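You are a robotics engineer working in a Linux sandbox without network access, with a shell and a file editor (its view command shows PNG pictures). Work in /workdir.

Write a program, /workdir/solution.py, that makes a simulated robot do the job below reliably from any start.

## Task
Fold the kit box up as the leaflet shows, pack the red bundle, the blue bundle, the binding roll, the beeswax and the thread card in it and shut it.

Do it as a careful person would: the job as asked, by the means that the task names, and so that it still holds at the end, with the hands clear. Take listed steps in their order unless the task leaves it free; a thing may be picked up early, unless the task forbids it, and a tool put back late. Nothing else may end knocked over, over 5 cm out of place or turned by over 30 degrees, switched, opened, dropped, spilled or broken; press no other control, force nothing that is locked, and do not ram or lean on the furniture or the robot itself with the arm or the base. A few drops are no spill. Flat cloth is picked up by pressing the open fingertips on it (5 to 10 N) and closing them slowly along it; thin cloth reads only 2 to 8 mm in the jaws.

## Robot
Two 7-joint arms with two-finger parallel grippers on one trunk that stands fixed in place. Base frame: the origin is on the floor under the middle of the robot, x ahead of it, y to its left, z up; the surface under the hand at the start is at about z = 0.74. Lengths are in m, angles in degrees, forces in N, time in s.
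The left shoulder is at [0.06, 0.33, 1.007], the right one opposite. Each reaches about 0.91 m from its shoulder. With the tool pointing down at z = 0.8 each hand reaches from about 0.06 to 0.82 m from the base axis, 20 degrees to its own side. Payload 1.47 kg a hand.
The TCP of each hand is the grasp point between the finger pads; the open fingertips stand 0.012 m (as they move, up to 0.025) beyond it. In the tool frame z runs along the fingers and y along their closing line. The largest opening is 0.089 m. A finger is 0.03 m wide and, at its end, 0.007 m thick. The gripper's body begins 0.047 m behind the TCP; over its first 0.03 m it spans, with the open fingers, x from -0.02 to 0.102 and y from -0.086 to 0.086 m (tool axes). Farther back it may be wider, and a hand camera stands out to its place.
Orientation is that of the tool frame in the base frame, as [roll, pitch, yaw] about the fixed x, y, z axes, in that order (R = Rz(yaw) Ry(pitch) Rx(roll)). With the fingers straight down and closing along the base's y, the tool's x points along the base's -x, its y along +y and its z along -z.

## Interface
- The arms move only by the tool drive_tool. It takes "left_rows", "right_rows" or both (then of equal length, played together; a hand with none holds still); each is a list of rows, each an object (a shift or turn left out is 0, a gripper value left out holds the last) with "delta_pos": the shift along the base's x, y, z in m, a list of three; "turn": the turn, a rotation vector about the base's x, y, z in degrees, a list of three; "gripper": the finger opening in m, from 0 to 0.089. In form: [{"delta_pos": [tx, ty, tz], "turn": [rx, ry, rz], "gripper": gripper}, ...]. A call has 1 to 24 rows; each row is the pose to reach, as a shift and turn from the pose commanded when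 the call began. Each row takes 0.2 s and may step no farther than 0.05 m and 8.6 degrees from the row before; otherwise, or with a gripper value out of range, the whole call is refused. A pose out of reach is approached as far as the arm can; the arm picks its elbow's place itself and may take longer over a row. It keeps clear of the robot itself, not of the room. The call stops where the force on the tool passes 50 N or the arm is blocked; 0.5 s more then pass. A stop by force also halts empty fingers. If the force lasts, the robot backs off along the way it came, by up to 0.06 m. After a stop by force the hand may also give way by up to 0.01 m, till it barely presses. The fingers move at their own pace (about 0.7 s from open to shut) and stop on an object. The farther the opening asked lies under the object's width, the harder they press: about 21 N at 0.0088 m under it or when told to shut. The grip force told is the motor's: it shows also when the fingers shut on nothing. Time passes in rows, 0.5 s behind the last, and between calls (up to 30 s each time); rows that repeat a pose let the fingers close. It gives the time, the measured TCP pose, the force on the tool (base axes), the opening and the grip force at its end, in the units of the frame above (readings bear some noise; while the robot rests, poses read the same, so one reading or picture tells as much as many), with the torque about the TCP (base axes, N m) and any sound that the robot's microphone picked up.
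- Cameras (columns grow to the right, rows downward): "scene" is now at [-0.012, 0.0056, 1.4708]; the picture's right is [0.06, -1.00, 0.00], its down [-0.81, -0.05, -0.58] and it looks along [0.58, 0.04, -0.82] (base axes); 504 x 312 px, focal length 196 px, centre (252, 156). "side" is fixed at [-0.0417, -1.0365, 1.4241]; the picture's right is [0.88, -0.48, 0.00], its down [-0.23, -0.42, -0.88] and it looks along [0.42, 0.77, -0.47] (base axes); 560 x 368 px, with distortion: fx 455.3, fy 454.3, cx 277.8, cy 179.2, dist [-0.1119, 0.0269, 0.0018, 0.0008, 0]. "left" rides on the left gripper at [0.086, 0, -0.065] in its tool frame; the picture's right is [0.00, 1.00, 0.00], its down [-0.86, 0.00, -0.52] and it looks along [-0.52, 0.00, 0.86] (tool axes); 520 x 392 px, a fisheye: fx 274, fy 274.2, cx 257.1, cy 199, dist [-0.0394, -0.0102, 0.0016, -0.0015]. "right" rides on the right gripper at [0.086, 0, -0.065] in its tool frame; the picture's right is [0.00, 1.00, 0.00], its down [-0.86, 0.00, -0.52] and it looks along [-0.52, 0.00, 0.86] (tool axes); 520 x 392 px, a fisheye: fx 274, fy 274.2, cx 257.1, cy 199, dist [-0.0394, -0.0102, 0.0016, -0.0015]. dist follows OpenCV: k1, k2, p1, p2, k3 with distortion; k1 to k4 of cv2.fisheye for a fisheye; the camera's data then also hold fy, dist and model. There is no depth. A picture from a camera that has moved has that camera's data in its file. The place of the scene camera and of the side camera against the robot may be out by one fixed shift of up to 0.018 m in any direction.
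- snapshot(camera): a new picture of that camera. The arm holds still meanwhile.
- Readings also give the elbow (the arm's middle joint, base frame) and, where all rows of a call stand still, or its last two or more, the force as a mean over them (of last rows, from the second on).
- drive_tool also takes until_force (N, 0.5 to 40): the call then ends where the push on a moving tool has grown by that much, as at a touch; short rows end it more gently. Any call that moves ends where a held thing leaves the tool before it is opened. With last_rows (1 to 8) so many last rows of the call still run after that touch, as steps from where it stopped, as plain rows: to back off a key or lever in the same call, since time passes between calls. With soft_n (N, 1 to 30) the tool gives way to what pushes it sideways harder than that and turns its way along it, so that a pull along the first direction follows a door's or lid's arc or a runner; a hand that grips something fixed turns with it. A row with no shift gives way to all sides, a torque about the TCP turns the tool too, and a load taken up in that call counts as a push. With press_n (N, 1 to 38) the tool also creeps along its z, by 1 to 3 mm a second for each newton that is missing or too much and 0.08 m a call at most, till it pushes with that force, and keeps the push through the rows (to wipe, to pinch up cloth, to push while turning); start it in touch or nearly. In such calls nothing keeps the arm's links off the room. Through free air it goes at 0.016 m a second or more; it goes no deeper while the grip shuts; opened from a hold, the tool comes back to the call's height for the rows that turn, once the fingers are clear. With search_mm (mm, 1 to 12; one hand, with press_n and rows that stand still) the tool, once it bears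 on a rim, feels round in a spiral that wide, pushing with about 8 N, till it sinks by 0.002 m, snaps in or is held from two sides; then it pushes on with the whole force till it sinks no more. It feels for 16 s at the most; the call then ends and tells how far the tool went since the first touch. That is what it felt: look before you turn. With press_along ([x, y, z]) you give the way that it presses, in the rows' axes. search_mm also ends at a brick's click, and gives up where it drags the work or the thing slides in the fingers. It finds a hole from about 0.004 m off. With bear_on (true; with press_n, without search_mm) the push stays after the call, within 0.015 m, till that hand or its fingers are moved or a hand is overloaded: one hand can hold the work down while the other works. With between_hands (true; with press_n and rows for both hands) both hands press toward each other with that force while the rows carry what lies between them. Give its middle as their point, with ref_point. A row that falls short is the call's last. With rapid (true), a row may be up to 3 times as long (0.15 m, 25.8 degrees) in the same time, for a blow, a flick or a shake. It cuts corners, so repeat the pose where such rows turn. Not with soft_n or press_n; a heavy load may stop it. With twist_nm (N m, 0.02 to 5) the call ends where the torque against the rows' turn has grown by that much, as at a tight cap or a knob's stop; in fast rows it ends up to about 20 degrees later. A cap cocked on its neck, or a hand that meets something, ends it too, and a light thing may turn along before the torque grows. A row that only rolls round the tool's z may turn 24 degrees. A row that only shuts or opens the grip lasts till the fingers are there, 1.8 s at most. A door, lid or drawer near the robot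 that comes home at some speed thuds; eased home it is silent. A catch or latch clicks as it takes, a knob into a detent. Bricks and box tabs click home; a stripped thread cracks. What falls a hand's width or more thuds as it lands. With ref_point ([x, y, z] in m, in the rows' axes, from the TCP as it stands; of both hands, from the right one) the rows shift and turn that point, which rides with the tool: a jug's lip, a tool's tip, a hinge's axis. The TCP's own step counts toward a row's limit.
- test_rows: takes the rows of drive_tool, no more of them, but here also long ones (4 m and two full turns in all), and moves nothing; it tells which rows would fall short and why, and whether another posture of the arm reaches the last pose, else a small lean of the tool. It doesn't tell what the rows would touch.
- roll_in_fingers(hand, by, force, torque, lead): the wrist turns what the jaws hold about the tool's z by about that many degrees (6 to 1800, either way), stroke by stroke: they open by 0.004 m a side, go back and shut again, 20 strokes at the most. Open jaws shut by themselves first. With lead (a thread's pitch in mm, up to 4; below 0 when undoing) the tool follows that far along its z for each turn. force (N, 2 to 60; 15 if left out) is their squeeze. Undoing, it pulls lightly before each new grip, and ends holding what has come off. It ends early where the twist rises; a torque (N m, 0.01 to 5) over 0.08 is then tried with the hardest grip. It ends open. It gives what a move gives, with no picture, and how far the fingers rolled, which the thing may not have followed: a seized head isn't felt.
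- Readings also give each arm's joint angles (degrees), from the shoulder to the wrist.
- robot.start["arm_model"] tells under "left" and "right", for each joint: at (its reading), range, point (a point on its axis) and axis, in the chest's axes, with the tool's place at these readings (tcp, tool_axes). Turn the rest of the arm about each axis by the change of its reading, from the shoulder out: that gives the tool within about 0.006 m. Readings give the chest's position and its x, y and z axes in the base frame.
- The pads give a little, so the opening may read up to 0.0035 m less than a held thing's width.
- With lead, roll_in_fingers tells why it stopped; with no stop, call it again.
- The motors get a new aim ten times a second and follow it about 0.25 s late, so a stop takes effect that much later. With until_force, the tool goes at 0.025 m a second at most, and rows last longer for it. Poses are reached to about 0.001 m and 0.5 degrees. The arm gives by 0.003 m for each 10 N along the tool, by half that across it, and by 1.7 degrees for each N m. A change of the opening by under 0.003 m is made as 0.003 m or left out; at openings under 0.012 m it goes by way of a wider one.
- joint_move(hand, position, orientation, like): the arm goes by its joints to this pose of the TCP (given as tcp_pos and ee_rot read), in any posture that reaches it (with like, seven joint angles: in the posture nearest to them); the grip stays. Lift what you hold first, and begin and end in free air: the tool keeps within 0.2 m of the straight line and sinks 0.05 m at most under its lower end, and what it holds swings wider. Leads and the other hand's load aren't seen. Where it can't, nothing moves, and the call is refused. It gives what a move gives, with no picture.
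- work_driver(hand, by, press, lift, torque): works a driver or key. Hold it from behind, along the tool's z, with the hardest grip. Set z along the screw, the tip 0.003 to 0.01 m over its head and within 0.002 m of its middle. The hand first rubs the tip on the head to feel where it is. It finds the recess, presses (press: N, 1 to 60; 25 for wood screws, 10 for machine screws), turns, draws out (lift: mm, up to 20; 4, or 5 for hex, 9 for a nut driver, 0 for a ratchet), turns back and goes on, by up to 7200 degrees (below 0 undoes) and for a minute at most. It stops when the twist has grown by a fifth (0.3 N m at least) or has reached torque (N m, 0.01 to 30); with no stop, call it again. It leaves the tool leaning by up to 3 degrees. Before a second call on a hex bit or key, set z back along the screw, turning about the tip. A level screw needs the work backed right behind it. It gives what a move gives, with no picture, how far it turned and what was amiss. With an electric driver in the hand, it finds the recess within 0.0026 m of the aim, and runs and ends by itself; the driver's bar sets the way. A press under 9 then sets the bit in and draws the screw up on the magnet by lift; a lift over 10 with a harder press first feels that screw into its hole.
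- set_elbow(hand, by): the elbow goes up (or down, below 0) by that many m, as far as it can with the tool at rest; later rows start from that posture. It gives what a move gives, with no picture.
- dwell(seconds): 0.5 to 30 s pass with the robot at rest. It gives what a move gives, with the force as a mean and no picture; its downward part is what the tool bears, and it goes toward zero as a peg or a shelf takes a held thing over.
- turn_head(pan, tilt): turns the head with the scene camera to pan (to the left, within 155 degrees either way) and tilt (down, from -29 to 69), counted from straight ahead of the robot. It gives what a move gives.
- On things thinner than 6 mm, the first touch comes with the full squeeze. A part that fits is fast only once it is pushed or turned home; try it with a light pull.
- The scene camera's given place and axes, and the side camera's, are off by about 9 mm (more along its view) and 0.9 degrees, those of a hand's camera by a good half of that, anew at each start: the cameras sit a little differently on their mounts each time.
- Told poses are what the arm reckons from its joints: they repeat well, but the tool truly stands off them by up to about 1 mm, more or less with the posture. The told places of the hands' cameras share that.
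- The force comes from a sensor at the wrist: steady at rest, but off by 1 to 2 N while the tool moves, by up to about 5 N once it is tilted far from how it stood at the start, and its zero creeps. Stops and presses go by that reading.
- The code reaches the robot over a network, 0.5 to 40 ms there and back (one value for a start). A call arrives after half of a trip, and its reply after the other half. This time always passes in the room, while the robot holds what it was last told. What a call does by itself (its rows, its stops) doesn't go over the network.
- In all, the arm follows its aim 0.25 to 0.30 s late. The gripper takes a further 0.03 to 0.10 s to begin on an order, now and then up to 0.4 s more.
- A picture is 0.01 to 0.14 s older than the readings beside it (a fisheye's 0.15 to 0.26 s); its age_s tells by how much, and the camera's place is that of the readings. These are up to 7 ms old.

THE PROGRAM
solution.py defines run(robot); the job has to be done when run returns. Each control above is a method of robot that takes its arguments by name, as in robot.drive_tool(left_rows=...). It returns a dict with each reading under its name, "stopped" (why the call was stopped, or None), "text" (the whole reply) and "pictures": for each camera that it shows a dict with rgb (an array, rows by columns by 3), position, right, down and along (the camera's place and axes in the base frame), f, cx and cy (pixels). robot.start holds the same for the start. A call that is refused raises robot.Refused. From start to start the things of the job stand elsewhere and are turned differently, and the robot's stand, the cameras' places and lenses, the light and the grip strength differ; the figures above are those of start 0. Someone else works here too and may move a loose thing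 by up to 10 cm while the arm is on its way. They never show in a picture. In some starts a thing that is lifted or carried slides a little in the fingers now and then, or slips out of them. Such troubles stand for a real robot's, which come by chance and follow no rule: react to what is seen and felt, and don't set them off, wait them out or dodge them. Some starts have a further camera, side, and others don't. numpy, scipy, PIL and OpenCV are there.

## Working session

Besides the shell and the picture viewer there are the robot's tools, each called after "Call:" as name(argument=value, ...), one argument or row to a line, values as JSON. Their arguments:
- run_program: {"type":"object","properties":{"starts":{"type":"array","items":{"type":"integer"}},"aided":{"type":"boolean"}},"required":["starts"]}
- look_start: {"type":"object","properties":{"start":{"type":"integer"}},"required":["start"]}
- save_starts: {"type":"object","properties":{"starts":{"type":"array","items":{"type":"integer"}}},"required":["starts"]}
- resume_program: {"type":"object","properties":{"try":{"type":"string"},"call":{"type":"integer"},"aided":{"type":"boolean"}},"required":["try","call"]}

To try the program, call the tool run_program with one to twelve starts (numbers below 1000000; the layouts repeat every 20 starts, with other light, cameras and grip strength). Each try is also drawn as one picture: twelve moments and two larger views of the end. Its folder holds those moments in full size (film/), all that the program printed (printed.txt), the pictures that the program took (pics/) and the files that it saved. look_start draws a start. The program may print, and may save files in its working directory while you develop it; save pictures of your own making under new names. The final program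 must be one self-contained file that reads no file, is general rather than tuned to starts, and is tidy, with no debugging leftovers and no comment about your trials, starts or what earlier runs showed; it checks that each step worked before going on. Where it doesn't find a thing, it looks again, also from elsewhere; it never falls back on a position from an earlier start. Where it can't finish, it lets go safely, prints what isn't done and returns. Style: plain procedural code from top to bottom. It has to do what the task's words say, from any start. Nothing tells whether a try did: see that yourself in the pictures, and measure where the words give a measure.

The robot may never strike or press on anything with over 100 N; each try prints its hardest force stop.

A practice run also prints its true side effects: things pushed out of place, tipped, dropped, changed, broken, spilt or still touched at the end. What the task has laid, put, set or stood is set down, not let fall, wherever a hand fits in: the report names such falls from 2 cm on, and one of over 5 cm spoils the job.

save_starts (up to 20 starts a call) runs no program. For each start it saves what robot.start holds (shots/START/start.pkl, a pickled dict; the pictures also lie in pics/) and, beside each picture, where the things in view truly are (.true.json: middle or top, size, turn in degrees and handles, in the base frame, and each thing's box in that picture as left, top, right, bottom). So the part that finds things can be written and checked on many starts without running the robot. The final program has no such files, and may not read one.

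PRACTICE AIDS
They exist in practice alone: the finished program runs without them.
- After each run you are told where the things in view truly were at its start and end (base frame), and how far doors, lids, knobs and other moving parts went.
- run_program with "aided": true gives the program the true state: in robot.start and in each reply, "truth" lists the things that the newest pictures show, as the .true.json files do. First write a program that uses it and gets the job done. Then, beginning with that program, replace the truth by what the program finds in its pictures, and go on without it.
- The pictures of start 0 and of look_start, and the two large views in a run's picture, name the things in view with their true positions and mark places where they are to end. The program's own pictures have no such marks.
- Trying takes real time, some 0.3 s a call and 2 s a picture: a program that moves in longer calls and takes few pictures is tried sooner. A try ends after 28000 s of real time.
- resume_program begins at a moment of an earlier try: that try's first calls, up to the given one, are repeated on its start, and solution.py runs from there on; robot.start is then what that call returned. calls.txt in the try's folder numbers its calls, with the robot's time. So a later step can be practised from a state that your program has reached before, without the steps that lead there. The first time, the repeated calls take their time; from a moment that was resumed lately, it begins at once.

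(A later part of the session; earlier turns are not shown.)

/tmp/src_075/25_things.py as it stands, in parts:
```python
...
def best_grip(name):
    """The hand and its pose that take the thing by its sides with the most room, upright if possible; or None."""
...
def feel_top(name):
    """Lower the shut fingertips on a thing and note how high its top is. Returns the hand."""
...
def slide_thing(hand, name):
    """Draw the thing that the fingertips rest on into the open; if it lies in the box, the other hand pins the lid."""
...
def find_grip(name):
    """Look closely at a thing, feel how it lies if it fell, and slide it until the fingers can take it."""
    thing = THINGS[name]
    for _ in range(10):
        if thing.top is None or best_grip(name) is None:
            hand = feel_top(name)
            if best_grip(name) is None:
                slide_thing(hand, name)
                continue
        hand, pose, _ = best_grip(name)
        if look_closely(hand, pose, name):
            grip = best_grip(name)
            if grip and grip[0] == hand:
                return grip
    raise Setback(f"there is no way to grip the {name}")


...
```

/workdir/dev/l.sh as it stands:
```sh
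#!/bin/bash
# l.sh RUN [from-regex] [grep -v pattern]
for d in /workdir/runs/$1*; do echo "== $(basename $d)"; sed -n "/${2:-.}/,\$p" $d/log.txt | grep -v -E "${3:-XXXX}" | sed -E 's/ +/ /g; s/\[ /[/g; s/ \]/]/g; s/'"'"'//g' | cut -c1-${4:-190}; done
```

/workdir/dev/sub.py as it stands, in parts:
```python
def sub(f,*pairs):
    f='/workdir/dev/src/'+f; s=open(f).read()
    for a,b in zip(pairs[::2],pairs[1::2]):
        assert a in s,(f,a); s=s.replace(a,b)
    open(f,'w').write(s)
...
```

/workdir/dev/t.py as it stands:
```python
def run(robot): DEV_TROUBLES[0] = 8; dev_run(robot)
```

```bash
cd /workdir && cat dev/src/30_fold.py
```

```text
# ---------------------------------------------------------------- folding
SPRING_BACK = 0.59      # a crease comes to rest at about this share of the angle that it was folded to


def hold(holder, place, lean, push, pusher_pose):
    """Bring both hands over their work and pin the card to the table with the holder's fingertips."""
    def pinning(height):
        return at(np.r_[place, height], -90 * own_side(holder), lean)
    bring_both({holder: pinning(0.12), other(holder): at_height(pusher_pose, 0.12)})
    square_up(other(holder), 15)
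    locate()
    move(holder, [pinning(0.12), pinning(0.06), pinning(0.012)], step=0.02)
    tare(holder)
    bear_down(holder, push)


def edge_pose(edge, out, bearing, lean, opening=0.0):
    """The pose that has the leading edge of the fingertips at `edge`, the hand leaning along `out`."""
    half = FINGER + opening / 2
    return at(edge + half * np.r_[cos(lean) * out, -sin(lean)], bearing, lean * out, opening)


def on_panel(hinge, out, radius, angle, proud=0.0):
    """A point of a panel that lay along `out` and is folded by `angle`, `proud` of its middle plane on the outer side."""
    return np.r_[hinge + out * (radius * cos(angle) + proud * sin(angle)),
                 BOARD / 2 + radius * sin(angle) - proud * cos(angle)]


def pry_up(hand, name, hinge, length, bearing, push=17.0):
    """Raise a flat panel by pressing on its cut edge and carrying that edge along its arc."""
    out = PANELS[name].out[:2]
    inward = -in_base(out)
    press = dict(press_n=push, press_along=inward.tolist())
    beside = edge_pose(np.r_[hinge + out * (length + 0.008), 0.012], out, bearing, -0.5)
    move(hand, [raised(beside, rig.goal[hand][2] - table.top), beside])
    if not touch_down(hand, 0.02):
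        raise Setback("there is no table beside the card")
    # The arm gives in such a way that a push toward its shoulder lifts the fingertip off the table.
    shift(hand, 0.002 * inward - (0.0047 + 0.003 * inward[:2] @ toward(heading(SHOULDER[hand] - beside[:2]))) * UP)
    ease = 0.0
    for _ in range(6):
        why = play({hand: [moved(rig.goal[hand], ease * UP)] * 3}, **press)
        if why:
            raise Setback(f"the push on the {name} was cut short ({why})")
        beyond = (rig.goal[hand][:3] - beside[:3]) @ inward - 0.008
        pushing, bearing_down = -force(hand) @ inward, force(hand)[2]
        dev_log("preload", hand)
        if beyond > 0.014 or pushing > 0.85 * push and bearing_down < 6:
            break
        # While the fingertip bears hard on the table, friction there takes the push that is meant for the card.
        ease = np.clip((bearing_down - 3) * 0.0006, 0, 0.005) * (pushing > 0.5 * push)
    if beyond > 0.014 or pushing < 0.7 * push:
        raise Setback(f"the finger missed the edge of the {name}")
    box.middle = box.middle + inward[:2] * (beyond - 0.002)
    unload = bearing_down * 0.0005 * UP
    play({hand: [moved(rig.goal[hand], unload + length * (inward * (1 - cos(a)) + UP * sin(a))) for a in (0, 2, 5, 8, 12, 16, 20, 24)]}, **press)
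    dev_log("lifted", hand)
    if -force(hand) @ inward < 0.4 * push:
        raise Setback(f"the finger slipped off the {name}")
    start = math.degrees(math.asin(np.clip((rig.goal[hand][2] - table.top) / length, 0, 1)))
    way = [moved(rig.goal[hand], length * (inward * (cos(start) - cos(a)) + UP * (sin(a) - sin(start)))) for a in np.linspace(start, 60, 8)[1:]]
    move(hand, way + way[-1:] * 2)
    dev_log("pried", hand)
    move(hand, [moved(way[k], -inward * gap) for k, gap in ((5, 0.005), (3, 0.012), (2, 0.022), (2, 0.022))])
    rig.goal[hand] = measured(hand)
    box.folds[name] = 31.0


def overfold(hand, hinge, out, length, bearing, angle):
    """Push a raised panel over to `angle` and hold it there, so that it springs back to upright."""
    def pose(a):
        edge = on_panel(hinge, out, length - np.interp(a, (30, 70), (0, 0.007)), a, BOARD / 2) - UP * np.interp(a, (30, 70), (0.013, 0))
        return raised(edge_pose(edge, out, bearing, np.interp(a, (30, 110), (2, 20))), 0.005)
    outside = moved(pose(20), in_base(out) * 0.016)
    move(hand, [at_height(outside, rig.goal[hand][2] - table.top), outside])
    tare(hand)
    move(hand, [pose(a) for a in np.linspace(20, angle, 23)])
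    wait(8)
    dev_log("overfolded", hand); dev_angles(hand)
    move(hand, [pose(a) for a in np.linspace(angle, 95, 5)] + [moved(pose(95), in_base(out) * 0.015 + 0.02 * UP)])


def fold_up(name, pusher, hinge, length, bearing, holding, angle, least, ears=()):
    """Crease a panel to `angle`, or farther until it rests at `least`; the other hand holds the card as `holding` says."""
    out = PANELS[name].out[:2]
    for _ in range(4):
        if box.folds[name] >= least:
            return
        hold(other(pusher), *holding, 32, edge_pose(np.r_[hinge + out * length, 0], out, bearing, 0))
        box.guesses = [{name: rest} | dict.fromkeys(ears, bend * (rest > 70)) for rest in range(0, 106, 6) for bend in (-8, -22)[:1 + bool(ears)]]
        if box.folds[name] < 15:
            pry_up(pusher, name, hinge, length, bearing)
        overfold(pusher, hinge, out, length, bearing, angle)
        inspect()
        if box.folds[name] > least - 20:
            angle = min(angle + (least + 3 - box.folds[name]) / SPRING_BACK, 166)
    raise Setback(f"the {name} does not stay up")


def fold_side(side):
    pusher = box.front_hand if side > 0 else box.lid_hand
    own = own_side(pusher)
    fold_up(SIDES[side] + " side", pusher, vec(side * 0.0915, -own * 0.004), 0.0485, -90 * own,
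            (vec(-side * 0.028, -own * 0.012), vec(-14 * side, -16 * own)), 153, 76, [SIDES[side] + " front ear", SIDES[side] + " back ear"])


def fold_wing(side):
    fold_up(SIDES[side] + " wing", box.lid_hand, vec(side * 0.087, -0.24), 0.0385, 90,
            (vec(-side * 0.028, -0.228), vec(-14 * side, 16)), 158, 83)


def fold_flap():
    fold_up("flap", box.lid_hand, vec(0, -0.3276), 0.0385, 0, (vec(0, -0.19), vec(0, 20)), 112, 50)


def fold_ears(end, angle=155):
    """Sweep the two ears at one end in round their hinges on the side walls."""
    hand, bearing = (box.front_hand if end > 0 else box.lid_hand), -90 * end

    def pose(a, gap=0.0):
        along, inward = vec(-side * sin(a), end * cos(a)), vec(-side * cos(a), -end * sin(a))
        half = 0.015 * abs(inward @ toward(bearing)) + FINGER * abs(inward @ toward(bearing + 90))
        return at(np.r_[vec(side * 0.093, end * 0.0932) + 0.038 * along - inward * (half + BOARD / 2 + gap), 0.012], bearing, -10 * inward)
    ears = {side: f"{word} {'front' if end > 0 else 'back'} ear" for side, word in SIDES.items()}
    for _ in range(3):
        unfolded = {side: name for side, name in ears.items() if box.folds[name] < 75}
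        if not unfolded:
            return
        hold(other(hand), vec(0, -0.05 * end), vec(0, -20 * end), 15, at(vec(0, 0.2 * end, 0), bearing))
        box.guesses = [dict(zip(unfolded.values(), rests)) for rests in product((90, -8, -22), repeat=len(unfolded))]
        for side in unfolded:
            travel(hand, pose(-30, 0.008), 0.07)
            tare(hand)
            move(hand, [pose(a) for a in np.linspace(-22, angle, 20)])
            wait(5)
            dev_log("ear", hand); dev_angles(hand)
            move(hand, [pose(angle - 20), at_height(pose(angle - 50), 0.03), at_height(pose(angle - 70), 0.07)])
        inspect()
    raise Setback("the ears do not stay in")


def press_tabs_home():
    """With the rolled wall pinched, press on its top with the other hand and draw it down until both tabs click."""
    hand, presser = box.front_hand, box.lid_hand
    travel(presser, at(vec(-0.06, 0.093, 0.064), 90, (-28, 0)), 0.075)
    tare(presser)
    for push in (10, 20, 30):
        ease = (force(presser) - in_base(vec(0, 3))) * vec(0.0003, 0.0003, 0)
        play({presser: [moved(rig.goal[presser], ease)] * 8}, press_n=push, press_along=in_base(vec(-0.1, -0.3, -1)).tolist(), bear_on=True)
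    dev_log('press', presser); dev_log('', hand); dev_angles(hand)
    for _ in range(7):
        move(hand, [moved(rig.goal[hand], -0.003 * UP)] * 3)
        dev_log('drag', hand)
        if rig.clicks >= 2:
            break
    dev_angles(hand)
    rig.goal[hand] = moved(measured(hand), 0.001 * UP)
    for gap in (0.0, 0.0135, 0.0, 0.0135, 0.0):
        move(hand, [opened(rig.goal[hand], gap)] * 4)
    if rig.clicks < 2:
        raise Setback("the front wall's tabs did not click home")


def roll_front():
    """Raise the front wall, roll the inner wall over the ears and press its tabs into the floor's slots."""
    hand, holder = box.front_hand, box.lid_hand
    out, hinge = vec(0, 1), vec(0, 0.0966)
    lean, opening = 25, 0.042

    def pushing(v, z, gap=opening):
        return edge_pose(vec(0.04, v, z), out, 0, lean, gap)

    def raising(a):
        bend, reach = (np.interp(a, (0, 15, 40), values) for values in ((31, 50, 52), (0.0467, 0.043, 0.037)))
        drop = np.interp(a, (0, 4, 15, 40), (0.017, 0.012, 0.007, 0))
        top = on_panel(hinge, out, 0.0547, a)
        return pushing(top[1] + reach * cos(a + bend), top[2] + reach * sin(a + bend) - drop, np.interp(a, (25, 80), (0, opening)))

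    def squeezing(a):
        tilt = lean * (1 - a / 90)
        inner = vec(0.0899 - 0.030 * cos(a) - 0.0015 * sin(a), 0.0515 - 0.030 * sin(a) + 0.0015 * cos(a))
        gap = (0.0985 - inner[0]) / cos(tilt)
        return at(np.r_[0.04, inner + gap / 2 * vec(cos(tilt), -sin(tilt))], 0, (0, tilt), gap)
    locked = [name for name in PANELS if name in FRONT or name.endswith(" side")]
    if "wall top" in box.settled:
        return
    hold(holder, vec(0, -0.05), vec(0, -20), 32, at(vec(0, 0.21, 0), 0))
    box.guesses = [dict(zip(FRONT, rests)) for rests in ((0, 0, 0), (0, 0, 31), (25, 5, 35), (52, 5, 45), (52, 28, 71), (90, 90, 90))]
    if box.folds["inner wall"] < 15:
        pry_up(hand, "inner wall", vec(0, 0.148), 0.05, 0)
    lift(hand, 0.12)
    locate(hand)
    way = [raising(a) for a in (0, 2, 4, 7, 10, 15, *np.linspace(20, 90, 12))]
    outside = moved(way[0], in_base(out) * 0.015)
    move(hand, [at_height(outside, 0.1), outside])
    tare(hand)
    move(hand, way)
    dev_log('up', hand); dev_angles(hand)
    try:
        move(hand, [pushing(0.0966 - 0.040 * sin(a) + 0.0015 * cos(a), 0.0495 + 0.040 * cos(a) + 0.0015 * sin(a)) for a in np.linspace(55, 90, 5)])
        move(hand, [squeezing(a) for a in np.linspace(3, 90, 24)])
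        move(hand, [opened(squeezing(90), 0.0)] * 8)
        dev_log('squeezed', hand); dev_angles(hand)
        if rig.reading[hand + "_gripper_width"] < 2 * BOARD:
            raise Setback("the front wall did not come up")
        press_tabs_home()
    finally:
        follow(hand, [opened(measured(hand), 0.03 if rig.clicks >= 2 else 0.08)] * 5)
    dev_log('seated', hand); dev_log('', holder); dev_angles(hand)
    lift(hand, 0.08)
    move(hand, [moved(rig.goal[hand], in_base(vec(0, 0.12, 0.04)))])
    lift(holder, 0.12)
    box.folds.update(dict.fromkeys(locked, 89.5))
    box.settled.update(locked)
    box.guesses = []
    inspect()


def swing_lid(down_to):
    """Take the lid by its flap, swing it up until the back wall stands, and let it go at the angle `down_to`."""
    hand, holder = box.lid_hand, box.front_hand
    out, hinge = vec(0, -1), vec(0, -0.0966)
    perch = vec(-0.015, -0.007, BOARD)
    if THINGS["blue bundle"].packed:
        perch = np.r_[np.clip(in_box(THINGS["blue bundle"].place) + (0.015, 0), -0.04, 0.04), max(thing.top for thing in THINGS.values())]

    def pinning(above):
        return at(np.r_[perch[:2], perch[2] + above], 0, (0, 20))

    def straddling(above):
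        crease = placed(panel_frames()["flap"], vec(0, -PANELS["flap"].crease))
        return at(vec(0, in_box(crease[:2])[1] - 0.005, crease[2] - table.top + above), 0, opening=0.05)

    def gripping(a, opening=0.0):
        lean = min(a * 0.6, 35)
        return at(on_panel(hinge, out, 0.231, a) + 0.012 * vec(0, sin(lean), cos(lean)), 0, (0, lean), opening)
    bring_both({holder: pinning(0.12), hand: straddling(0.12)})
    locate()
    first = math.degrees(math.asin(np.clip((straddling(0)[2] - table.top - BOARD) / 0.231, 0, 1)))
    move_both({holder: pinning(0.05), hand: straddling(0.05)}, {holder: pinning(0.01), hand: straddling(0.012)})
    tare(holder)
    bear_down(holder, 12)
    tare(hand)
    move(hand, [gripping(first, 0.02)] + [gripping(first)] * 5)
    dev_log('grip', hand)
    if rig.reading[hand + "_gripper_width"] < 0.001:
        raise Setback("the fingers missed the flap")
    box.headroom = 0.26
    box.guesses = [{"back wall": rest, "lid": 0.1} for rest in range(1, 60, 4)]
    move(hand, [gripping(a) for a in (*np.arange(first + 2, 90, 3), 91)])
    wait(8)
    dev_log('raise', hand); dev_angles('scene')
    move(hand, [gripping(a) for a in np.linspace(88, down_to, round((88 - down_to) / 3) + 1)])
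    if not down_to:
        wait(8)
    dev_log('lowered', hand); dev_angles('scene')
    move(hand, [gripping(down_to, 0.05)] * 4)
    shift(hand, -0.06 * tool_frame(rig.goal[hand])[1][:, 2])
    inspect()


def lid_angle():
    """How far the lid has come over from lying open; 180 when shut."""
    return box.folds["back wall"] + box.folds["lid"]


def shut_lid():
    """Bring the lid over, tuck its flap in behind the front wall and press it down."""
    hand, tucker = box.lid_hand, box.front_hand
    out, hinge = vec(0, -1), vec(0, -0.0966)
    lean, opening = 35, 0.07

    def on_lid(a, radius):
        root = on_panel(hinge, out, 0.048, min(a, 90))
        return on_panel(root[:2], out, radius, a, BOARD / 2) + UP * (root[2] - BOARD / 2)

    def pushing(a):
        slope = max(a, 90 - lean)
        inset = np.interp(a, (108, 137), (0.02, 0.118))
        tilt = lean - max(0, a - 160)
        gap = np.interp(a, (85, 115), (0, opening))
        contact = on_lid(a, 0.183) + inset * vec(0, cos(slope), -sin(slope))
        return edge_pose(contact + FINGER * vec(0, cos(tilt), sin(tilt)) * np.clip((a - 135) / 20, 0, 1), out, 0, tilt, gap)

    def tucking(a, flap_angle):
        root = on_lid(a, 0.183) + vec(0, sin(a), cos(a)) * BOARD / 2
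        return edge_pose(on_panel(root[:2], out, 0.02, flap_angle, BOARD / 2) + UP * (root[2] - BOARD / 2), -out, 0, 25)

    def pin_front_wall():
        """Hold the box down by its front wall, with the other hand ready behind the lid."""
        def behind():
            return moved(pushing(20), in_base(out) * 0.02)
        for v in (0.087, 0.083):
            bring_both({tucker: edge_pose(vec(0, v, 0.16), -out, 0, 30), hand: at_height(behind(), 0.25)})
            locate()
            move_both({tucker: edge_pose(vec(0, v, 0.066), -out, 0, 30), hand: behind()})
            tare(tucker)
            play({tucker: [rig.goal[tucker]] * 10}, press_n=15, press_along=in_base(vec(0, -0.15, -1)).tolist(), bear_on=True)
            dev_log('pinned', tucker)
            if rig.goal[tucker][2] > table.top + 0.043:
                return
            shift(tucker, -0.05 * tool_frame(rig.goal[tucker])[1][:, 2])
        raise Setback("the fingers slid off the front wall")

    def bring_over_by_edge():
        pin_front_wall()
        box.headroom, box.guesses = 0.28, guesses
        tare(hand)
        move(hand, [pushing(a) for a in np.arange(20, 139, 3)])
        dev_log('shut', hand); dev_angles('scene', tucker, hand)
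        move(tucker, [moved(rig.goal[tucker], in_base(vec(0, 0.006, 0.015))), aside])
        move(hand, [pushing(a) for a in np.arange(140, 161, 2)])

    def bring_over_by_root():
        """A lid that has been down before stands tall; it is pushed low, against a finger before the front wall."""
        behind = moved(pushing(160), in_base(out) * 0.13)
        bring_both({tucker: edge_pose(vec(0, 0.11, 0.015), -out, 0, 30), hand: behind})
        move(tucker, [edge_pose(vec(0, 0.1, 0.015), -out, 0, 30)])
        box.headroom, box.guesses = 0.28, guesses
        tare(hand)
        move(hand, [moved(pushing(160), in_base(out) * 0.004)], step=0.005)
        dev_log('root', hand); dev_angles('scene', tucker, hand)
        move(tucker, [aside])
        move(hand, [pushing(a) for a in np.arange(160, first + 1)])
    guesses = [{"back wall": wall, "lid": lid, "flap": flap} for wall, lid, flap in
               ((88, 92, 87), (86, 82, 88), (85, 72, 70), (75, 60, 60), (58, 45, 60), (50, 52, 50), (45, 27, 60), (38, 12, 60), (32, 1, 60))]
    aside = edge_pose(vec(0, 0.15, 0.08), -out, 0, 25)
    first = np.clip(round(lid_angle()), 160, 168)
    if lid_angle() > 173:
        return
    if box.folds["lid"] > 30:
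        bring_over_by_root()
    else:
        if lid_angle() < 22:
            swing_lid(55)
        box.settled.update(set(PANELS) - {"back wall", "lid"})
        bring_over_by_edge()
    dev_log('shut 160', hand); dev_angles('scene', tucker, hand)
    rig.goal[tucker] = measured(tucker)
    move(tucker, [moved(tucking(first, 195), in_base(vec(0, 0.01, 0.01)))])
    tare(tucker)
    move(tucker, [tucking(first, flap_angle) for flap_angle in np.arange(195, 296, 5)])
    dev_log('tuck', tucker); dev_log('   ', hand); dev_angles('scene', tucker, hand)
    if force(tucker) @ in_base(-out) < 2:
        raise Setback("the finger missed the flap")
    angles = np.arange(first + 1, 174)
    play({tucker: [tucking(a, 295) for a in angles], hand: [pushing(a) for a in angles]})
    dev_log('down', tucker); dev_log('   ', hand); dev_angles('scene', tucker, hand)
    move(tucker, [moved(rig.goal[tucker], in_base(by)) for by in (vec(0, 0.03, 0.005), vec(0, 0.06, 0.05))])
    move(hand, [pushing(a) for a in np.arange(174, 183)])
    wait(10)
    dev_log('shut', hand); dev_angles('scene', tucker, hand)
    went_home = measured(hand)[2] < pushing(182)[2] + 0.005
    move(hand, [moved(rig.goal[hand], in_base(by)) for by in (vec(0, -0.001, 0.008), vec(0, -0.006, 0.03))])
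    inspect()
    if not went_home or lid_angle() < 163:
        raise Setback("the lid does not stay shut")
```

```bash
cd /workdir && cat dev/sub.py dev/resume.py && ls runs/075_start1114 && grep -n "" runs/075_start1114/calls.txt | awk -F: '$1>1' | grep -nE " (82[5-9]|83[0-9])\.[0-9]" | head -20; head -3 runs/075_start1114/calls.txt; cat dev/src/80_dev.py
```

```text
def sub(f,*pairs):
    f='/workdir/dev/src/'+f; s=open(f).read()
    for a,b in zip(pairs[::2],pairs[1::2]):
        assert a in s,(f,a); s=s.replace(a,b)
    open(f,'w').write(s)
def cut(f,a,b,new=''):
    f='/workdir/dev/src/'+f; s=open(f).read(); i=s.index(a); j=s.index(b,i) if b else len(s); open(f,'w').write(s[:i]+new+s[j:])
# usage: resume.py RUN k|#pic [last] [body-file]  -> writes dev/t.py, prints the call number
import sys, pickle, re, subprocess
run, k = sys.argv[1], sys.argv[2]; last = sys.argv[3] if len(sys.argv) > 3 else 99
D = pickle.load(open(f'/workdir/runs/{run}/data.pkl', 'rb'))
calls = [l.split() for l in open(f'/workdir/runs/{run}/calls.txt').read().strip().split('\n')]
calls = [c for c in calls if c[0].isdigit()]
if k[0] == '#':
    m = D['data'][int(k[1:])]; first = [x['k'] for x in D['marks'] if x['step'] == m['step']][0]
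else:
    first = int(k); m = [m for m in D['marks'] if m['k'] == first][0]
body = open(sys.argv[4]).read() + '\n' if len(sys.argv) > 4 else ''
pre = 'STEPS[%d] = ("x", experiment); globals().update(clear_work_room=lambda: None, slide_box=lambda s: None); DEV_TROUBLES[0] = 0; ' % first if body else ''
open('/workdir/dev/t.py', 'w').write(body + f"def run(robot): {pre}dev_run(robot, {first}, {last}, '{pickle.dumps(m['state']).hex()}')\n")
subprocess.run('/workdir/dev/build.sh')
print('time', m['time'], [' '.join(c) for c in calls if abs(float(c[1]) - m['time']) < 0.25 and c[3] != 'snapshot'])
calls.txt
data.pkl
film
film.png
log.txt
pics
printed.txt
solution.py
535:536:536 825.1 s drive_tool
536:537:537 826.3 s drive_tool
537:538:538 829.2 s drive_tool
538:539:539 830.6 s drive_tool
539:540:540 831.7 s drive_tool
540:541:541 833.2 s drive_tool
541:542:542 834.1 s drive_tool
542:543:543 837.0 s drive_tool
543:544:544 837.7 s drive_tool
1 5.4 s drive_tool
2 8.6 s drive_tool
3 9.7 s dwell


import pickle, copy, traceback, time as _time
np.set_printoptions(precision=4, suppress=True, linewidth=200)
TRUTH = {}; NOW = {}; DATA = []; MARKS = []; FITS = []; LAST = {}
def dev_name(n):
    n = n[8:].replace('lid flap', 'flap').replace('lid wing', 'wing')
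    far, near = ('left', 'right') if getattr(box, 'mirror', 1) > 0 else ('right', 'left')
    return n.replace(far, 'far').replace(near, 'near')
def dev_truth(reply):
    now = {t['name']: t for t in reply.get('truth') or []}
    n = 'kit box leaflet'
    if n in now and n in TRUTH and abs(np.subtract(now[n]['centre'], TRUTH[n]['centre'])).max() > 0.0015: print('   !! LEAFLET', rig.reading['time'], TRUTH[n]['centre'], now[n]['centre'])
    TRUTH.update(now); return now
DEV_LIMIT = [3000]
def dev_log(tag, hand):
    if rig.reading['time'] > DEV_LIMIT[0]: raise RuntimeError('too long')
    p = measured(hand); A = box_axes(); f = force(hand)
    print(f"   {tag} t={rig.reading['time']} {hand[0]}", np.round(np.r_[A.T @ (p[:2] - box.middle), p[2] - table.top] * 1000, 1), 'F', np.round(np.r_[A.T @ f[:2], f[2]], 1), rig.reading[hand + '_gripper_width'], dev_sound())
def dev_sound():
    return ' '.join(l for l in rig.reading['text'].split('\n') if any(w in l for w in ('sound', 'click', 'thud', 'heard')))
def dev_changed():
    out = {}
    for n, v in TRUTH.items():
        if 'now' in v and n.startswith('kit') and abs(v['now'] - LAST.get(n, 0)) > 1.0: LAST[n] = out[dev_name(n)] = v['now']
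    return out or ''
def dev_angles(*cams):
    if 'truth' not in rig.robot.start and not TRUTH or not DEV_ANGLES: return
    for c in cams or ('scene',): dev_truth(rig.robot.snapshot(camera=c))
    e = in_box(vec(*TRUTH['kit box']['centre'][:2])) * 1000 if 'kit box' in TRUTH else np.zeros(2)
    print('      true', dev_changed(), f'BOX {np.round(e)}' if abs(e).max() > 3 else '')
DEV_ANGLES = True
def dev_why(why):
    if 'as much as was asked' not in why:
        print('   !!', rig.reading['time'], why[:100], [l[:300] for l in rig.reading['text'].split('\n') if 'out of reach' in l])
def dev_lies(name):
    t = TRUTH.get(name)
    if t: print('   lies off slot', np.round((in_box(vec(*t['centre'][:2])) - SLOTS[name][:2]) * 1000, 1), round(t['centre'][2], 3))
JOINTS = []
def dev_joints(): JOINTS.append((rig.reading['time'], MARKS[-1]['k'], *(np.r_[rig.reading[h + '_joint angles'], rig.reading[h + '_elbow'], rig.reading[h + '_tcp_pos']] for h in HANDS)))
def dev_elbow(hand, before):
    p = measured(hand) - rig.goal[hand]
    if abs(before[2]) > 50 or abs(rig.reading[hand + '_joint angles'][2]) > 20 or np.linalg.norm(p[:3]) > 0.003 or rig.reading['stopped']: print('   elbow', rig.reading['time'], hand, np.round(before[:3]), '->', np.round(rig.reading[hand + '_joint angles'][:3]), np.round(p[:3] * 1000, 1), rig.reading['stopped'] or '')
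def dev_print(*a): print(*a)
def dev_refused(r): print('   !! refused', rig.reading['time'], str(r)[:200])
def dev_state():
    return copy.deepcopy(dict(box=vars(box), table=vars(table), rig={k: v for k, v in vars(rig).items() if k not in ('robot', 'reading')}, things={n: (t.place, t.turn, t.packed, t.fell, t.tumbled, t.tries, t.top) for n, t in THINGS.items()}))
def dev_restore(s):
    vars(box).update(s['box'])
    if 'hidden' in s['box'] and 'wall top' in box.hidden:
        box.settled = box.hidden | {'front wall', 'far side', 'near side'}; box.folds.update(dict.fromkeys(('front wall', 'far side', 'near side'), 89.5))
    vars(table).update(s['table']); table.back = s['table'].get('back', (table.edge or 0) + 0.68); vars(rig).update(s['rig'])
    for n, t in THINGS.items(): t.place, t.turn, t.packed, t.fell, t.tumbled, t.tries, t.top = (*s['things'][n], False, False, 0, 0.021)[:7]
def dev_shot(hand):
    r = rig.robot.snapshot(camera=hand); dev_truth(r)
    DATA.append(dict(hand=hand, view=r['pictures'][hand], truth=r.get('truth'), time=rig.reading['time'], state=dev_state(), step=MARKS[-1]['step'] if MARKS else ''))
    return r['pictures'][hand]
def dev_fit(m, right, wrong, loose):
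    FITS.append((len(m), float(np.median(abs(m)))))
    b = TRUTH.get('kit box'); e = ''
    if b: e = f"err {np.round((box.middle - b['centre'][:2]) * 1000, 1)} {wrap(box.turn - b['yaw'], 180):.1f}"
    if hasattr(rig, 'robot'): print(f"   fit#{len(DATA) - 1} {right}/{wrong} {FITS[-1][1]:.2f}px at {np.round(box.middle, 3)} {box.turn:.1f} {e}", dev_folds(loose), dev_changed())
def dev_folds(loose):
    true = {dev_name(n): v['now'] for n, v in TRUTH.items() if 'now' in v and n.startswith('kit')}
    return ' '.join(f"{''.join(w[0] for w in n.split())}={box.folds[n]:.0f}({true.get(n, 999):.0f})" for n in loose)
def dev_spot(name, score, place, turn, sure, tumbled=False):
    if sure == 1.45 and not (score > sure and np.linalg.norm(place - THINGS[name].place) > 0.01): return
    t = TRUTH.get(name); e = ''
    if t: e = f"err {np.round((place - t['centre'][:2]) * 1000, 1)} {wrap(turn - t['yaw'], min(90, THINGS[name].period / (2 if name == 'beeswax' else 1))):.0f}" + (f" tilt {t['tilt']} z {t['centre'][2]}" if t.get('tilt') or t['centre'][2] > 0.756 else '')
    if hasattr(rig, 'robot'): print(f"   spot#{len(DATA) - 1} {name}{' TUMBLED' * tumbled} {score:.2f} {np.round(place, 3)} {e}", '' if score > sure - 0.3 * tumbled else 'NO')
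def dev_run(robot, first=0, last=99, state=None):
    begin(robot)
    if state: dev_restore(pickle.loads(bytes.fromhex(state)))
    t0 = _time.time()
    import sys; out = sys.stdout; sys.stdout = open('log.txt', 'w')
    try:
        for k, (what, step) in list(enumerate(STEPS))[first:last + 1]:
            MARKS.append(dict(k=k, step=what, time=rig.reading['time'], state=dev_state()))
            print(f"{k} {what} t={rig.reading['time']} real={_time.time() - t0:.0f}")
            if not carry_out(what, step): break
            if k == 0: print('   leaflet', table.leaflet, round(table.edge, 3))
    except Exception:
        print('\n'.join(l[:150] for l in traceback.format_exc().split('\n')[-12:] if '^^' not in l and '~~' not in l))
    finally:
        MARKS.append(dict(k=-1, step='end', time=rig.reading['time'], state=dev_state()))
        print('end', rig.reading['time'], f'real={_time.time() - t0:.0f}')
        pickle.dump(dict(data=DATA, truth=TRUTH, marks=MARKS, joints=JOINTS), open('data.pkl', 'wb'))
        sys.stdout.close(); sys.stdout = out
DEV_TROUBLES = [4]
def dev_trouble():
    print('      at', [f'{f.name}:{f.lineno}' for f in traceback.extract_tb(__import__('sys').exc_info()[2])][1:], rig.reading['time'])
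    DEV_TROUBLES[0] -= 1
    if DEV_TROUBLES[0] < 0: raise RuntimeError('enough')
```

```bash
cd /workdir && cat dev/src/28_stock.py
```

```text
# ---------------------------------------------------------------- taking stock

def survey(along=0.0, across=0.0):
    """Pictures of the whole table from both hands; the arguments shift the places that they are taken from."""
    views = []
    stations = [{hand: vec(0.5 + along, 0.07 + across + out * side, table.top + 0.26, -90 * side, 0, lean * side, 0)
                 for hand, side in OUTWARD.items()} for out, lean in ((0.38, -3), (0.17, 8))]
    for hand in HANDS:
        if table.edge is not None:
            travel(hand, stations[0][hand], max(box.headroom, 0.15))
    for station in stations:
        move_both(station)
        views += look(*HANDS)
        for hand in HANDS:
            square_up(hand)
    return views


def find_things(views):
    """Find all that is not yet packed, looking again from elsewhere for what does not show."""
    missing = [name for name, thing in THINGS.items() if not thing.packed]
    for name in set(THINGS) - set(missing):
        find_thing(views, name, box.middle - 0.09, box.middle + 0.09)
    for offset in ((-0.08, 0.08), (0.06, -0.08), (0.0, 0.16), None):
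        missing = [name for name in missing if not find_thing(views, name, (0, -1), (2, 1))]
        if not missing:
            return
        if offset:
            views = survey(*offset)
    raise Setback("not to be found: " + ", ".join(missing))


def study_blank():
    """Find the flat blank, feel the table's height and learn from the blank how the cameras sit."""
    views = survey()
    find_table(views)
    find_leaflet(views)
    box.mirror, box.turn = 1, 0.0
    search_box(views, np.arange(0, 360, 4))
    if abs(box.turn) > 90:
        box.mirror, box.turn = -1, wrap(box.turn + 180)
    box.front_hand, box.lid_hand = HANDS[::box.mirror]
    if sum(outline_agreement(views)) < 20:
        raise Setback("the blank is not to be found")
    near = []
    centre, axis = at(vec(0, -0.083, 0), 0)[:2], toward(box.turn + 90)
    for bearing, height in ((-90, 0.13), (80, 0.13), (0, 0.17)):
        move_both({hand: np.r_[centre + 0.16 * side * axis, table.top + height, bearing * side, 0, 4 * side, 0] for hand, side in OUTWARD.items()})
        near += look(*HANDS)
    move(box.front_hand, [at(vec(0, 0.06, 0.02), 0, (0, 4))])
    if not touch_down(box.front_hand, 0.035):
        raise Setback("there is no table under the blank")
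    table.top = rig.goal[box.front_hand][2] - BOARD
    lift(box.front_hand, box.headroom)
    if not fit_box(views + near, calibrate=True):
        raise Setback("the pictures of the blank do not agree")
    find_table(views)
    find_leaflet(views)
    find_things(views)


def locate(*hands):
    """Fit the box's place to new pictures from where the hands are."""
    views = look(*hands or HANDS)
    if not fit_box(views, leeway=5):
        raise Setback("the box does not lie as expected")
    return views


def recognise_box(views):
    """Fit the box and its folds to pictures that show all of it, searching for it if it has moved."""
    for search in (False, True):
        if search:
            search_box(views, np.arange(-40, 41, 4))
        guess_folds(views)
        loose = [name for name, angle in box.folds.items()
                 if angle and name not in box.settled and not (name.endswith(" ear") and angle > 75)]
        if fit_box(views, loose) or fit_box(views):
            top = max(placed(frame, PANELS[name].rim)[:, 2].max() for name, frame in panel_frames().items())
            box.headroom = max(0.12, top - table.top + 0.04)
            return
    raise Setback("the box is lost from sight")


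def inspect():
    """Look the whole box over from two places above it, and note anything that has been moved into the way."""
    height = max(box.headroom, 0.18)
    views = []
    for go, u, v in ((bring_both, -0.05, -0.05), (move_both, 0.05, 0.0)):
        go({box.front_hand: at(vec(u, v, height), -90, (0, 6)), box.lid_hand: at(vec(u - 0.02, v - 0.33, height), 0, (-10, -6))})
        views += look(*HANDS)
    recognise_box(views)
    box.guesses = []
    for name, thing in THINGS.items():
        if not thing.packed:
            find_thing(views[2:], name, box.middle - (0.22, 0.42), box.middle + (0.22, 0.42), 1.45)


def take_stock():
    """Find the box and all things anew."""
    views = survey()
    recognise_box(views)
    find_things(views)
    if box.guesses:
        inspect()


def slide_box(slack=1.0):
    """Slide the box to its place with the fingertips of both hands, if it is off by more than `slack` times what is usual."""
    def poses(height):
        return {hand: at(np.r_[place, height], -90 * own_side(hand), vec(0, 5 * own_side(hand)), 0.06) for hand, place in spots.items()}
    target = work_place()
    for _ in range(8):
        beside_wings = [at(vec(u, -0.24, 0), 0)[:3] for u in (0.15, -0.135)]
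        if ((abs(np.r_[target - box.middle, box.turn]) < slack * vec(0.005, 0.02, 2.5)).all() and box.middle[0] > table.edge + 0.153
                and gap_to_leaflet(beside_wings[0]) > 0.007 and beside_wings[1][0] > table.edge + 0.004):
            return
        slack = 1.0
        spots = {box.front_hand: vec(0, 0.03 if box.folds["inner wall"] else 0.16), box.lid_hand: vec(0, -0.26)}
        for place in spots.values():
            while at(np.r_[place, 0], 0)[0] < table.edge + 0.055 and place[0] < 0.06:
                place[0] += 0.01
        bring_both(poses(box.headroom))
        locate()
        move_both(poses(0.009))
        for hand in HANDS:
            tare(hand)
        play({hand: [rig.goal[hand]] * 6 for hand in HANDS}, press_n=10, press_along=[0, 0, -1])
        start = np.r_[box.middle, box.turn]
        change = np.r_[target, 0] - start
        change += 0.4 * np.clip(change, -vec(0.03, 0.03, 8), vec(0.03, 0.03, 8))
        ways = {hand: [] for hand in HANDS}
        count = math.ceil((np.linalg.norm(change[:2]) + 0.005 * abs(change[2])) / 0.006) + 1
        for place in np.linspace(start, start + change, count + 1)[1:]:
            box.middle, box.turn = place[:2], place[2]
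            for hand in HANDS:
                ways[hand].append(within_reach(hand, poses(rig.goal[hand][2] - table.top)[hand]))
        play(ways, press_n=10, press_along=[0, 0, -1])
        play({hand: [at_height(rig.goal[hand], height) for height in (0.02, 0.05)] for hand in HANDS})
        move_both(poses(0.18))
        views = look(*HANDS)
        search_box(views, np.arange(-16, 17, 2))
        recognise_box(views)
    raise Setback("the box does not slide to its place")
```

```bash
cd /workdir && python3 - <<'E'
exec(open('dev/sub.py').read())
sub('25_things.py', '''    for _ in range(10):
        if thing.top is None or best_grip(name) is None:
            hand = feel_top(name)
            if best_grip(name) is None:
                slide_thing(hand, name)
                continue
''', '''    for attempt in range(10):
        if thing.top is None or best_grip(name) is None:
            cramped = attempt > 0 and thing.top is not None
            hand = feel_top(name)
            if cramped or best_grip(name) is None:
                slide_thing(hand, name)
                continue
''')
E
cp dev/t.py /tmp/t_dev.py; python3 dev/resume.py 075_start1114 '#86' 16; cat dev/t.py | cut -c1-120
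```

```text
time 856.7 ['559 856.7 s dwell']
def run(robot): dev_run(robot, 10, 16, '80049543080000000000007d94288c03626f78947d94288c066d6964646c65948c166e756d70792e
```

Call:
resume_program(
  try="075_start1114",
  call=559,
  aided=true,
)

```text
start 1114: the program ran to its end; ended at 1261 s after 286 calls; force stops 0; side effects: none; picture: runs/076_start1114/film.png
truly, at the start (base frame, m): kit box middle [0.542, -0.059, 0.741], turned 167.0 degrees; red bundle middle [0.523, 0.254, 0.749], turned -155.0 degrees; kit box inside top [0.542, -0.061, 0.743], turned 167.0 degrees; blue bundle middle [0.716, 0.241, 0.749], turned 159.0 degrees; binding roll middle [0.537, -0.489, 0.75], turned 179.0 degrees; beeswax middle [0.689, -0.311, 0.749], turned 17.0 degrees; thread card middle [0.771, -0.338, 0.748], turned -76.0 degrees; kit box right front ear middle [0.456, 0.086, 0.741], turned to -0.0 degrees (shut 90.0, open 0.0); kit box right side middle [0.429, -0.033, 0.741], turned to 0.0 degrees (shut 90.0, open 0.0); kit box front wall middle [0.569, 0.059, 0.741], turned to -0.0 degrees (shut 90.0, open 0.0); kit box wall top middle [0.575, 0.086, 0.741], turned to -0.0 degrees (shut 90.0, open 0.0); kit box inner wall middle [0.581, 0.112, 0.741], turned to 0.0 degrees (shut 90.0, open 0.0); kit box right back ear middle [0.403, -0.151, 0.741], turned to 0.0 degrees (shut 90.0, open 0.0); kit box lid flap middle [0.465, -0.398, 0.741], turned to 0.0 degrees (shut 90.0, open 0.0)
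truly, at the end (base frame, m): kit box middle [0.493, 0.079, 0.741], turned -177.0 degrees; red bundle middle [0.539, 0.039, 0.752], turned 93.0 degrees; kit box inside top [0.493, 0.078, 0.743], turned -177.0 degrees; blue bundle middle [0.462, 0.071, 0.752], turned -178.0 degrees; binding roll middle [0.455, 0.018, 0.753], turned -74.0 degrees; beeswax middle [0.451, 0.131, 0.752], turned -147.0 degrees; thread card middle [0.535, 0.125, 0.751], turned 3.0 degrees; kit box lid middle [0.494, 0.072, 0.789], turned to 92.6 degrees (shut 90.0, open 0.0); kit box wall top middle [0.489, 0.173, 0.79], turned to 86.8 degrees (shut 90.0, open 0.0); kit box left lid wing middle [0.581, 0.08, 0.771], turned to 87.7 degrees (shut 90.0, open 0.0); kit box left side middle [0.585, 0.084, 0.766], turned to 89.2 degrees (shut 90.0, open 0.0); kit box lid flap middle [0.489, 0.165, 0.77], turned to 87.0 degrees (shut 90.0, open 0.0); kit box left back ear middle [0.563, -0.011, 0.766], turned to 89.4 degrees (shut 90.0, open 0.0); kit box left front ear middle [0.551, 0.176, 0.766], turned to 89.6 degrees (shut 90.0, open 0.0); kit box inner wall middle [0.489, 0.169, 0.766], turned to 92.3 degrees (shut 90.0, open 0.0); kit box back wall middle [0.498, -0.018, 0.766], turned to 87.4 degrees (shut 90.0, open 0.0)
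truly, parts that move: kit box right front ear turns from 90 (shut) to 0 (open) degrees: -0 at the start, -16.8 to 155.9 on the way, 89.6 at the end; kit box right side turns from 90 (shut) to 0 (open) degrees: 0 at the start, 0 to 142.1 on the way, 89.2 at the end; kit box front wall turns from 90 (shut) to 0 (open) degrees: -0 at the start, -0 to 91.2 on the way, 89.4 at the end; kit box wall top turns from 90 (shut) to 0 (open) degrees: -0 at the start, -0 to 88.2 on the way, 86.8 at the end; kit box inner wall turns from 90 (shut) to 0 (open) degrees: 0 at the start, 0 to 124.9 on the way, 92.3 at the end; kit box right back ear turns from 90 (shut) to 0 (open) degrees: 0 at the start, -16.8 to 153.6 on the way, 89.5 at the end; kit box lid flap turns from 90 (shut) to 0 (open) degrees: 0 at the start, 0 to 124.2 on the way, 87 at the end; kit box lid turns from 90 (shut) to 0 (open) degrees: 0 at the start, -3.1 to 92.6 on the way, 92.6 at the end
```

```bash
cd /workdir && cp /tmp/t_dev.py dev/t.py && dev/l.sh 076_start1114 | cut -c1-160 | head -60
```

```text
== 076_start1114
10 packing the red bundle t=856.7 real=0
 spot#0 red bundle 1.47 [0.538 0.071] err [0. 0.] -2 
 spot#1 red bundle 1.47 [0.538 0.071] err [0. 0.] -2 
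 top t=872.4 l [46.7 -9. 21.] F [0.1 -0. 0.2] 0.0 
 spot#2 red bundle 1.43 [0.54 0.072] err [2. 1.] -2 
 spot#3 red bundle 1.47 [0.538 0.071] err [0. 0.] -2 
 spot#4 red bundle 1.48 [0.537 0.071] err [-1. 0.] 0 
 top t=896.4 l [46. -8.5 21.] F [0. 0.1 0.2] 0.0 
 slid t=907.5 l [19.8 -0.5 21.] F [2.5 -0.6 4.] 0.0 
 fit#8 373/3 0.50px at [0.491 0.077] 2.9 err [0.1 0.4] -0.1 bw=-2(0) l=2(-0) f=57(60) fw=86(85) nw=89(88) {wall top: 86.9, inner wall: 92.2, front wall: 89.4, f
 spot#8 red bundle 1.52 [0.514 0.079] err [1. 1.] 0 
 spot#8 blue bundle 1.58 [0.701 0.39] err [2. -1.] 0 
 spot#8 binding roll 1.35 [0.537 -0.492] err [0. -3.] 1 
 spot#8 beeswax 1.79 [0.681 -0.368] err [1. -3.] -1 
 spot#8 thread card 1.80 [0.768 -0.339] err [-3. -1.] 1 
 spot#9 red bundle 1.55 [0.513 0.079] err [0. 1.] 0 
 spot#10 red bundle 1.56 [0.513 0.079] err [0. 1.] 0 
 top t=947.1 l [22.9 1.3 20.8] F [-0.3 -0. -0.] 0.0 
 spot#11 red bundle 1.57 [0.514 0.079] err [1. 1.] 0 
 gripped t=960.4 l [22.4 0.2 5.1] F [0.1 0.1 -0.1] 0.0479 
 set t=971.4 l [44.4 -41.4 2.9] F [-0.3 0.2 1.2] 0.0479 
 fit#12 160/0 0.48px at [0.492 0.078] 2.9 err [0.8 1.1] -0.1 
 spot#12 red bundle 1.55 [0.538 0.04] err [1.1 3.4] 1 
 lies off slot [-0.2 -1.6] 0.752
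11 packing the blue bundle t=976.0 real=133
 spot#13 blue bundle 1.74 [0.698 0.39] err [-1. -1.] 0 
 gripped t=987.8 l [222.1 301.5 4.9] F [-0.2 -0.1 -0.] 0.0479 
 set t=1000.3 l [-33.1 -8.3 6.8] F [0. 0.1 1.3] 0.0479 
 fit#14 178/0 0.51px at [0.492 0.076] 2.9 err [0.9 -0.6] -0.1 
 spot#14 blue bundle 1.51 [0.457 0.066] err [-2.9 -1.6] -1 
 lies off slot [1.4 0.2] 0.752
12 packing the binding roll t=1004.8 real=164
 spot#15 binding roll 1.61 [0.535 -0.489] err [-2. 0.] 1 
 gripped t=1020.7 r [14.6 -568.1 4.9] F [-0.3 0.2 -0.4] 0.0473 
 set t=1033.8 r [-40.4 -61.7 5.4] F [0. 0.1 0.8] 0.0473 
 fit#16 117/1 0.73px at [0.491 0.076] 2.8 err [0.4 -1.1] -0.2 
 spot#16 binding roll 1.33 [0.453 0.013] err [-0.9 -2.6] -2 
 lies off slot [-0.2 2.6] 0.753
13 packing the beeswax t=1038.4 real=196
 spot#17 beeswax 1.83 [0.677 -0.365] err [-3. 0.] -1 
 gripped t=1051.4 r [163. -451.4 4.7] F [-0.1 -0.2 -0.9] 0.0432 
 set t=1066.2 r [-39.6 49.1 4.2] F [-0.1 -0.6 0.6] 0.0432 
 fit#18 148/1 0.74px at [0.491 0.076] 2.8 err [-0.1 -0.9] -0.2 
 spot#18 beeswax 1.62 [0.448 0.122] err [-0.9 -5.6] -3 
 lies off slot [0.5 3.7] 0.752
14 packing the thread card t=1070.7 real=228
 spot#19 thread card 1.85 [0.771 -0.338] err [0. 0.] -1 
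 gripped t=1082.6 r [258.7 -428.8 9.3] F [0.1 0. -0.4] 0.0439 
 set t=1092.5 r [174.9 -471.5 9.3] F [0. 0.1 0.5] 0.0439 
 spot#20 thread card 1.89 [0.691 -0.384] err [0.6 -0.4] 0 
 gripped t=1106.5 r [175.8 -471.3 5.5] F [0.2 -0.1 -0.4] 0.0439 
 set t=1121.4 r [43.4 43.2 6.1] F [0.2 0.4 0.2] 0.0439 
 fit#21 134/1 0.70px at [0.49 0.076] 3.0 err [-0.8 -0.6] 0.0 
 spot#21 thread card 1.52 [0.532 0.12] err [0.1 -1.6] -1 
 lies off slot [0.1 -0.5] 0.751
15 checking the contents t=1126.1 real=285
 spot#23 red bundle 1.23 [0.536 0.036] err [-1.9 -0.6] 3 
 spot#23 blue bundle 1.51 [0.458 0.066] err [-1.9 -1.6] -1 
 spot#23 binding roll 1.03 [0.457 0.017] err [3.1 1.4] -2 
```

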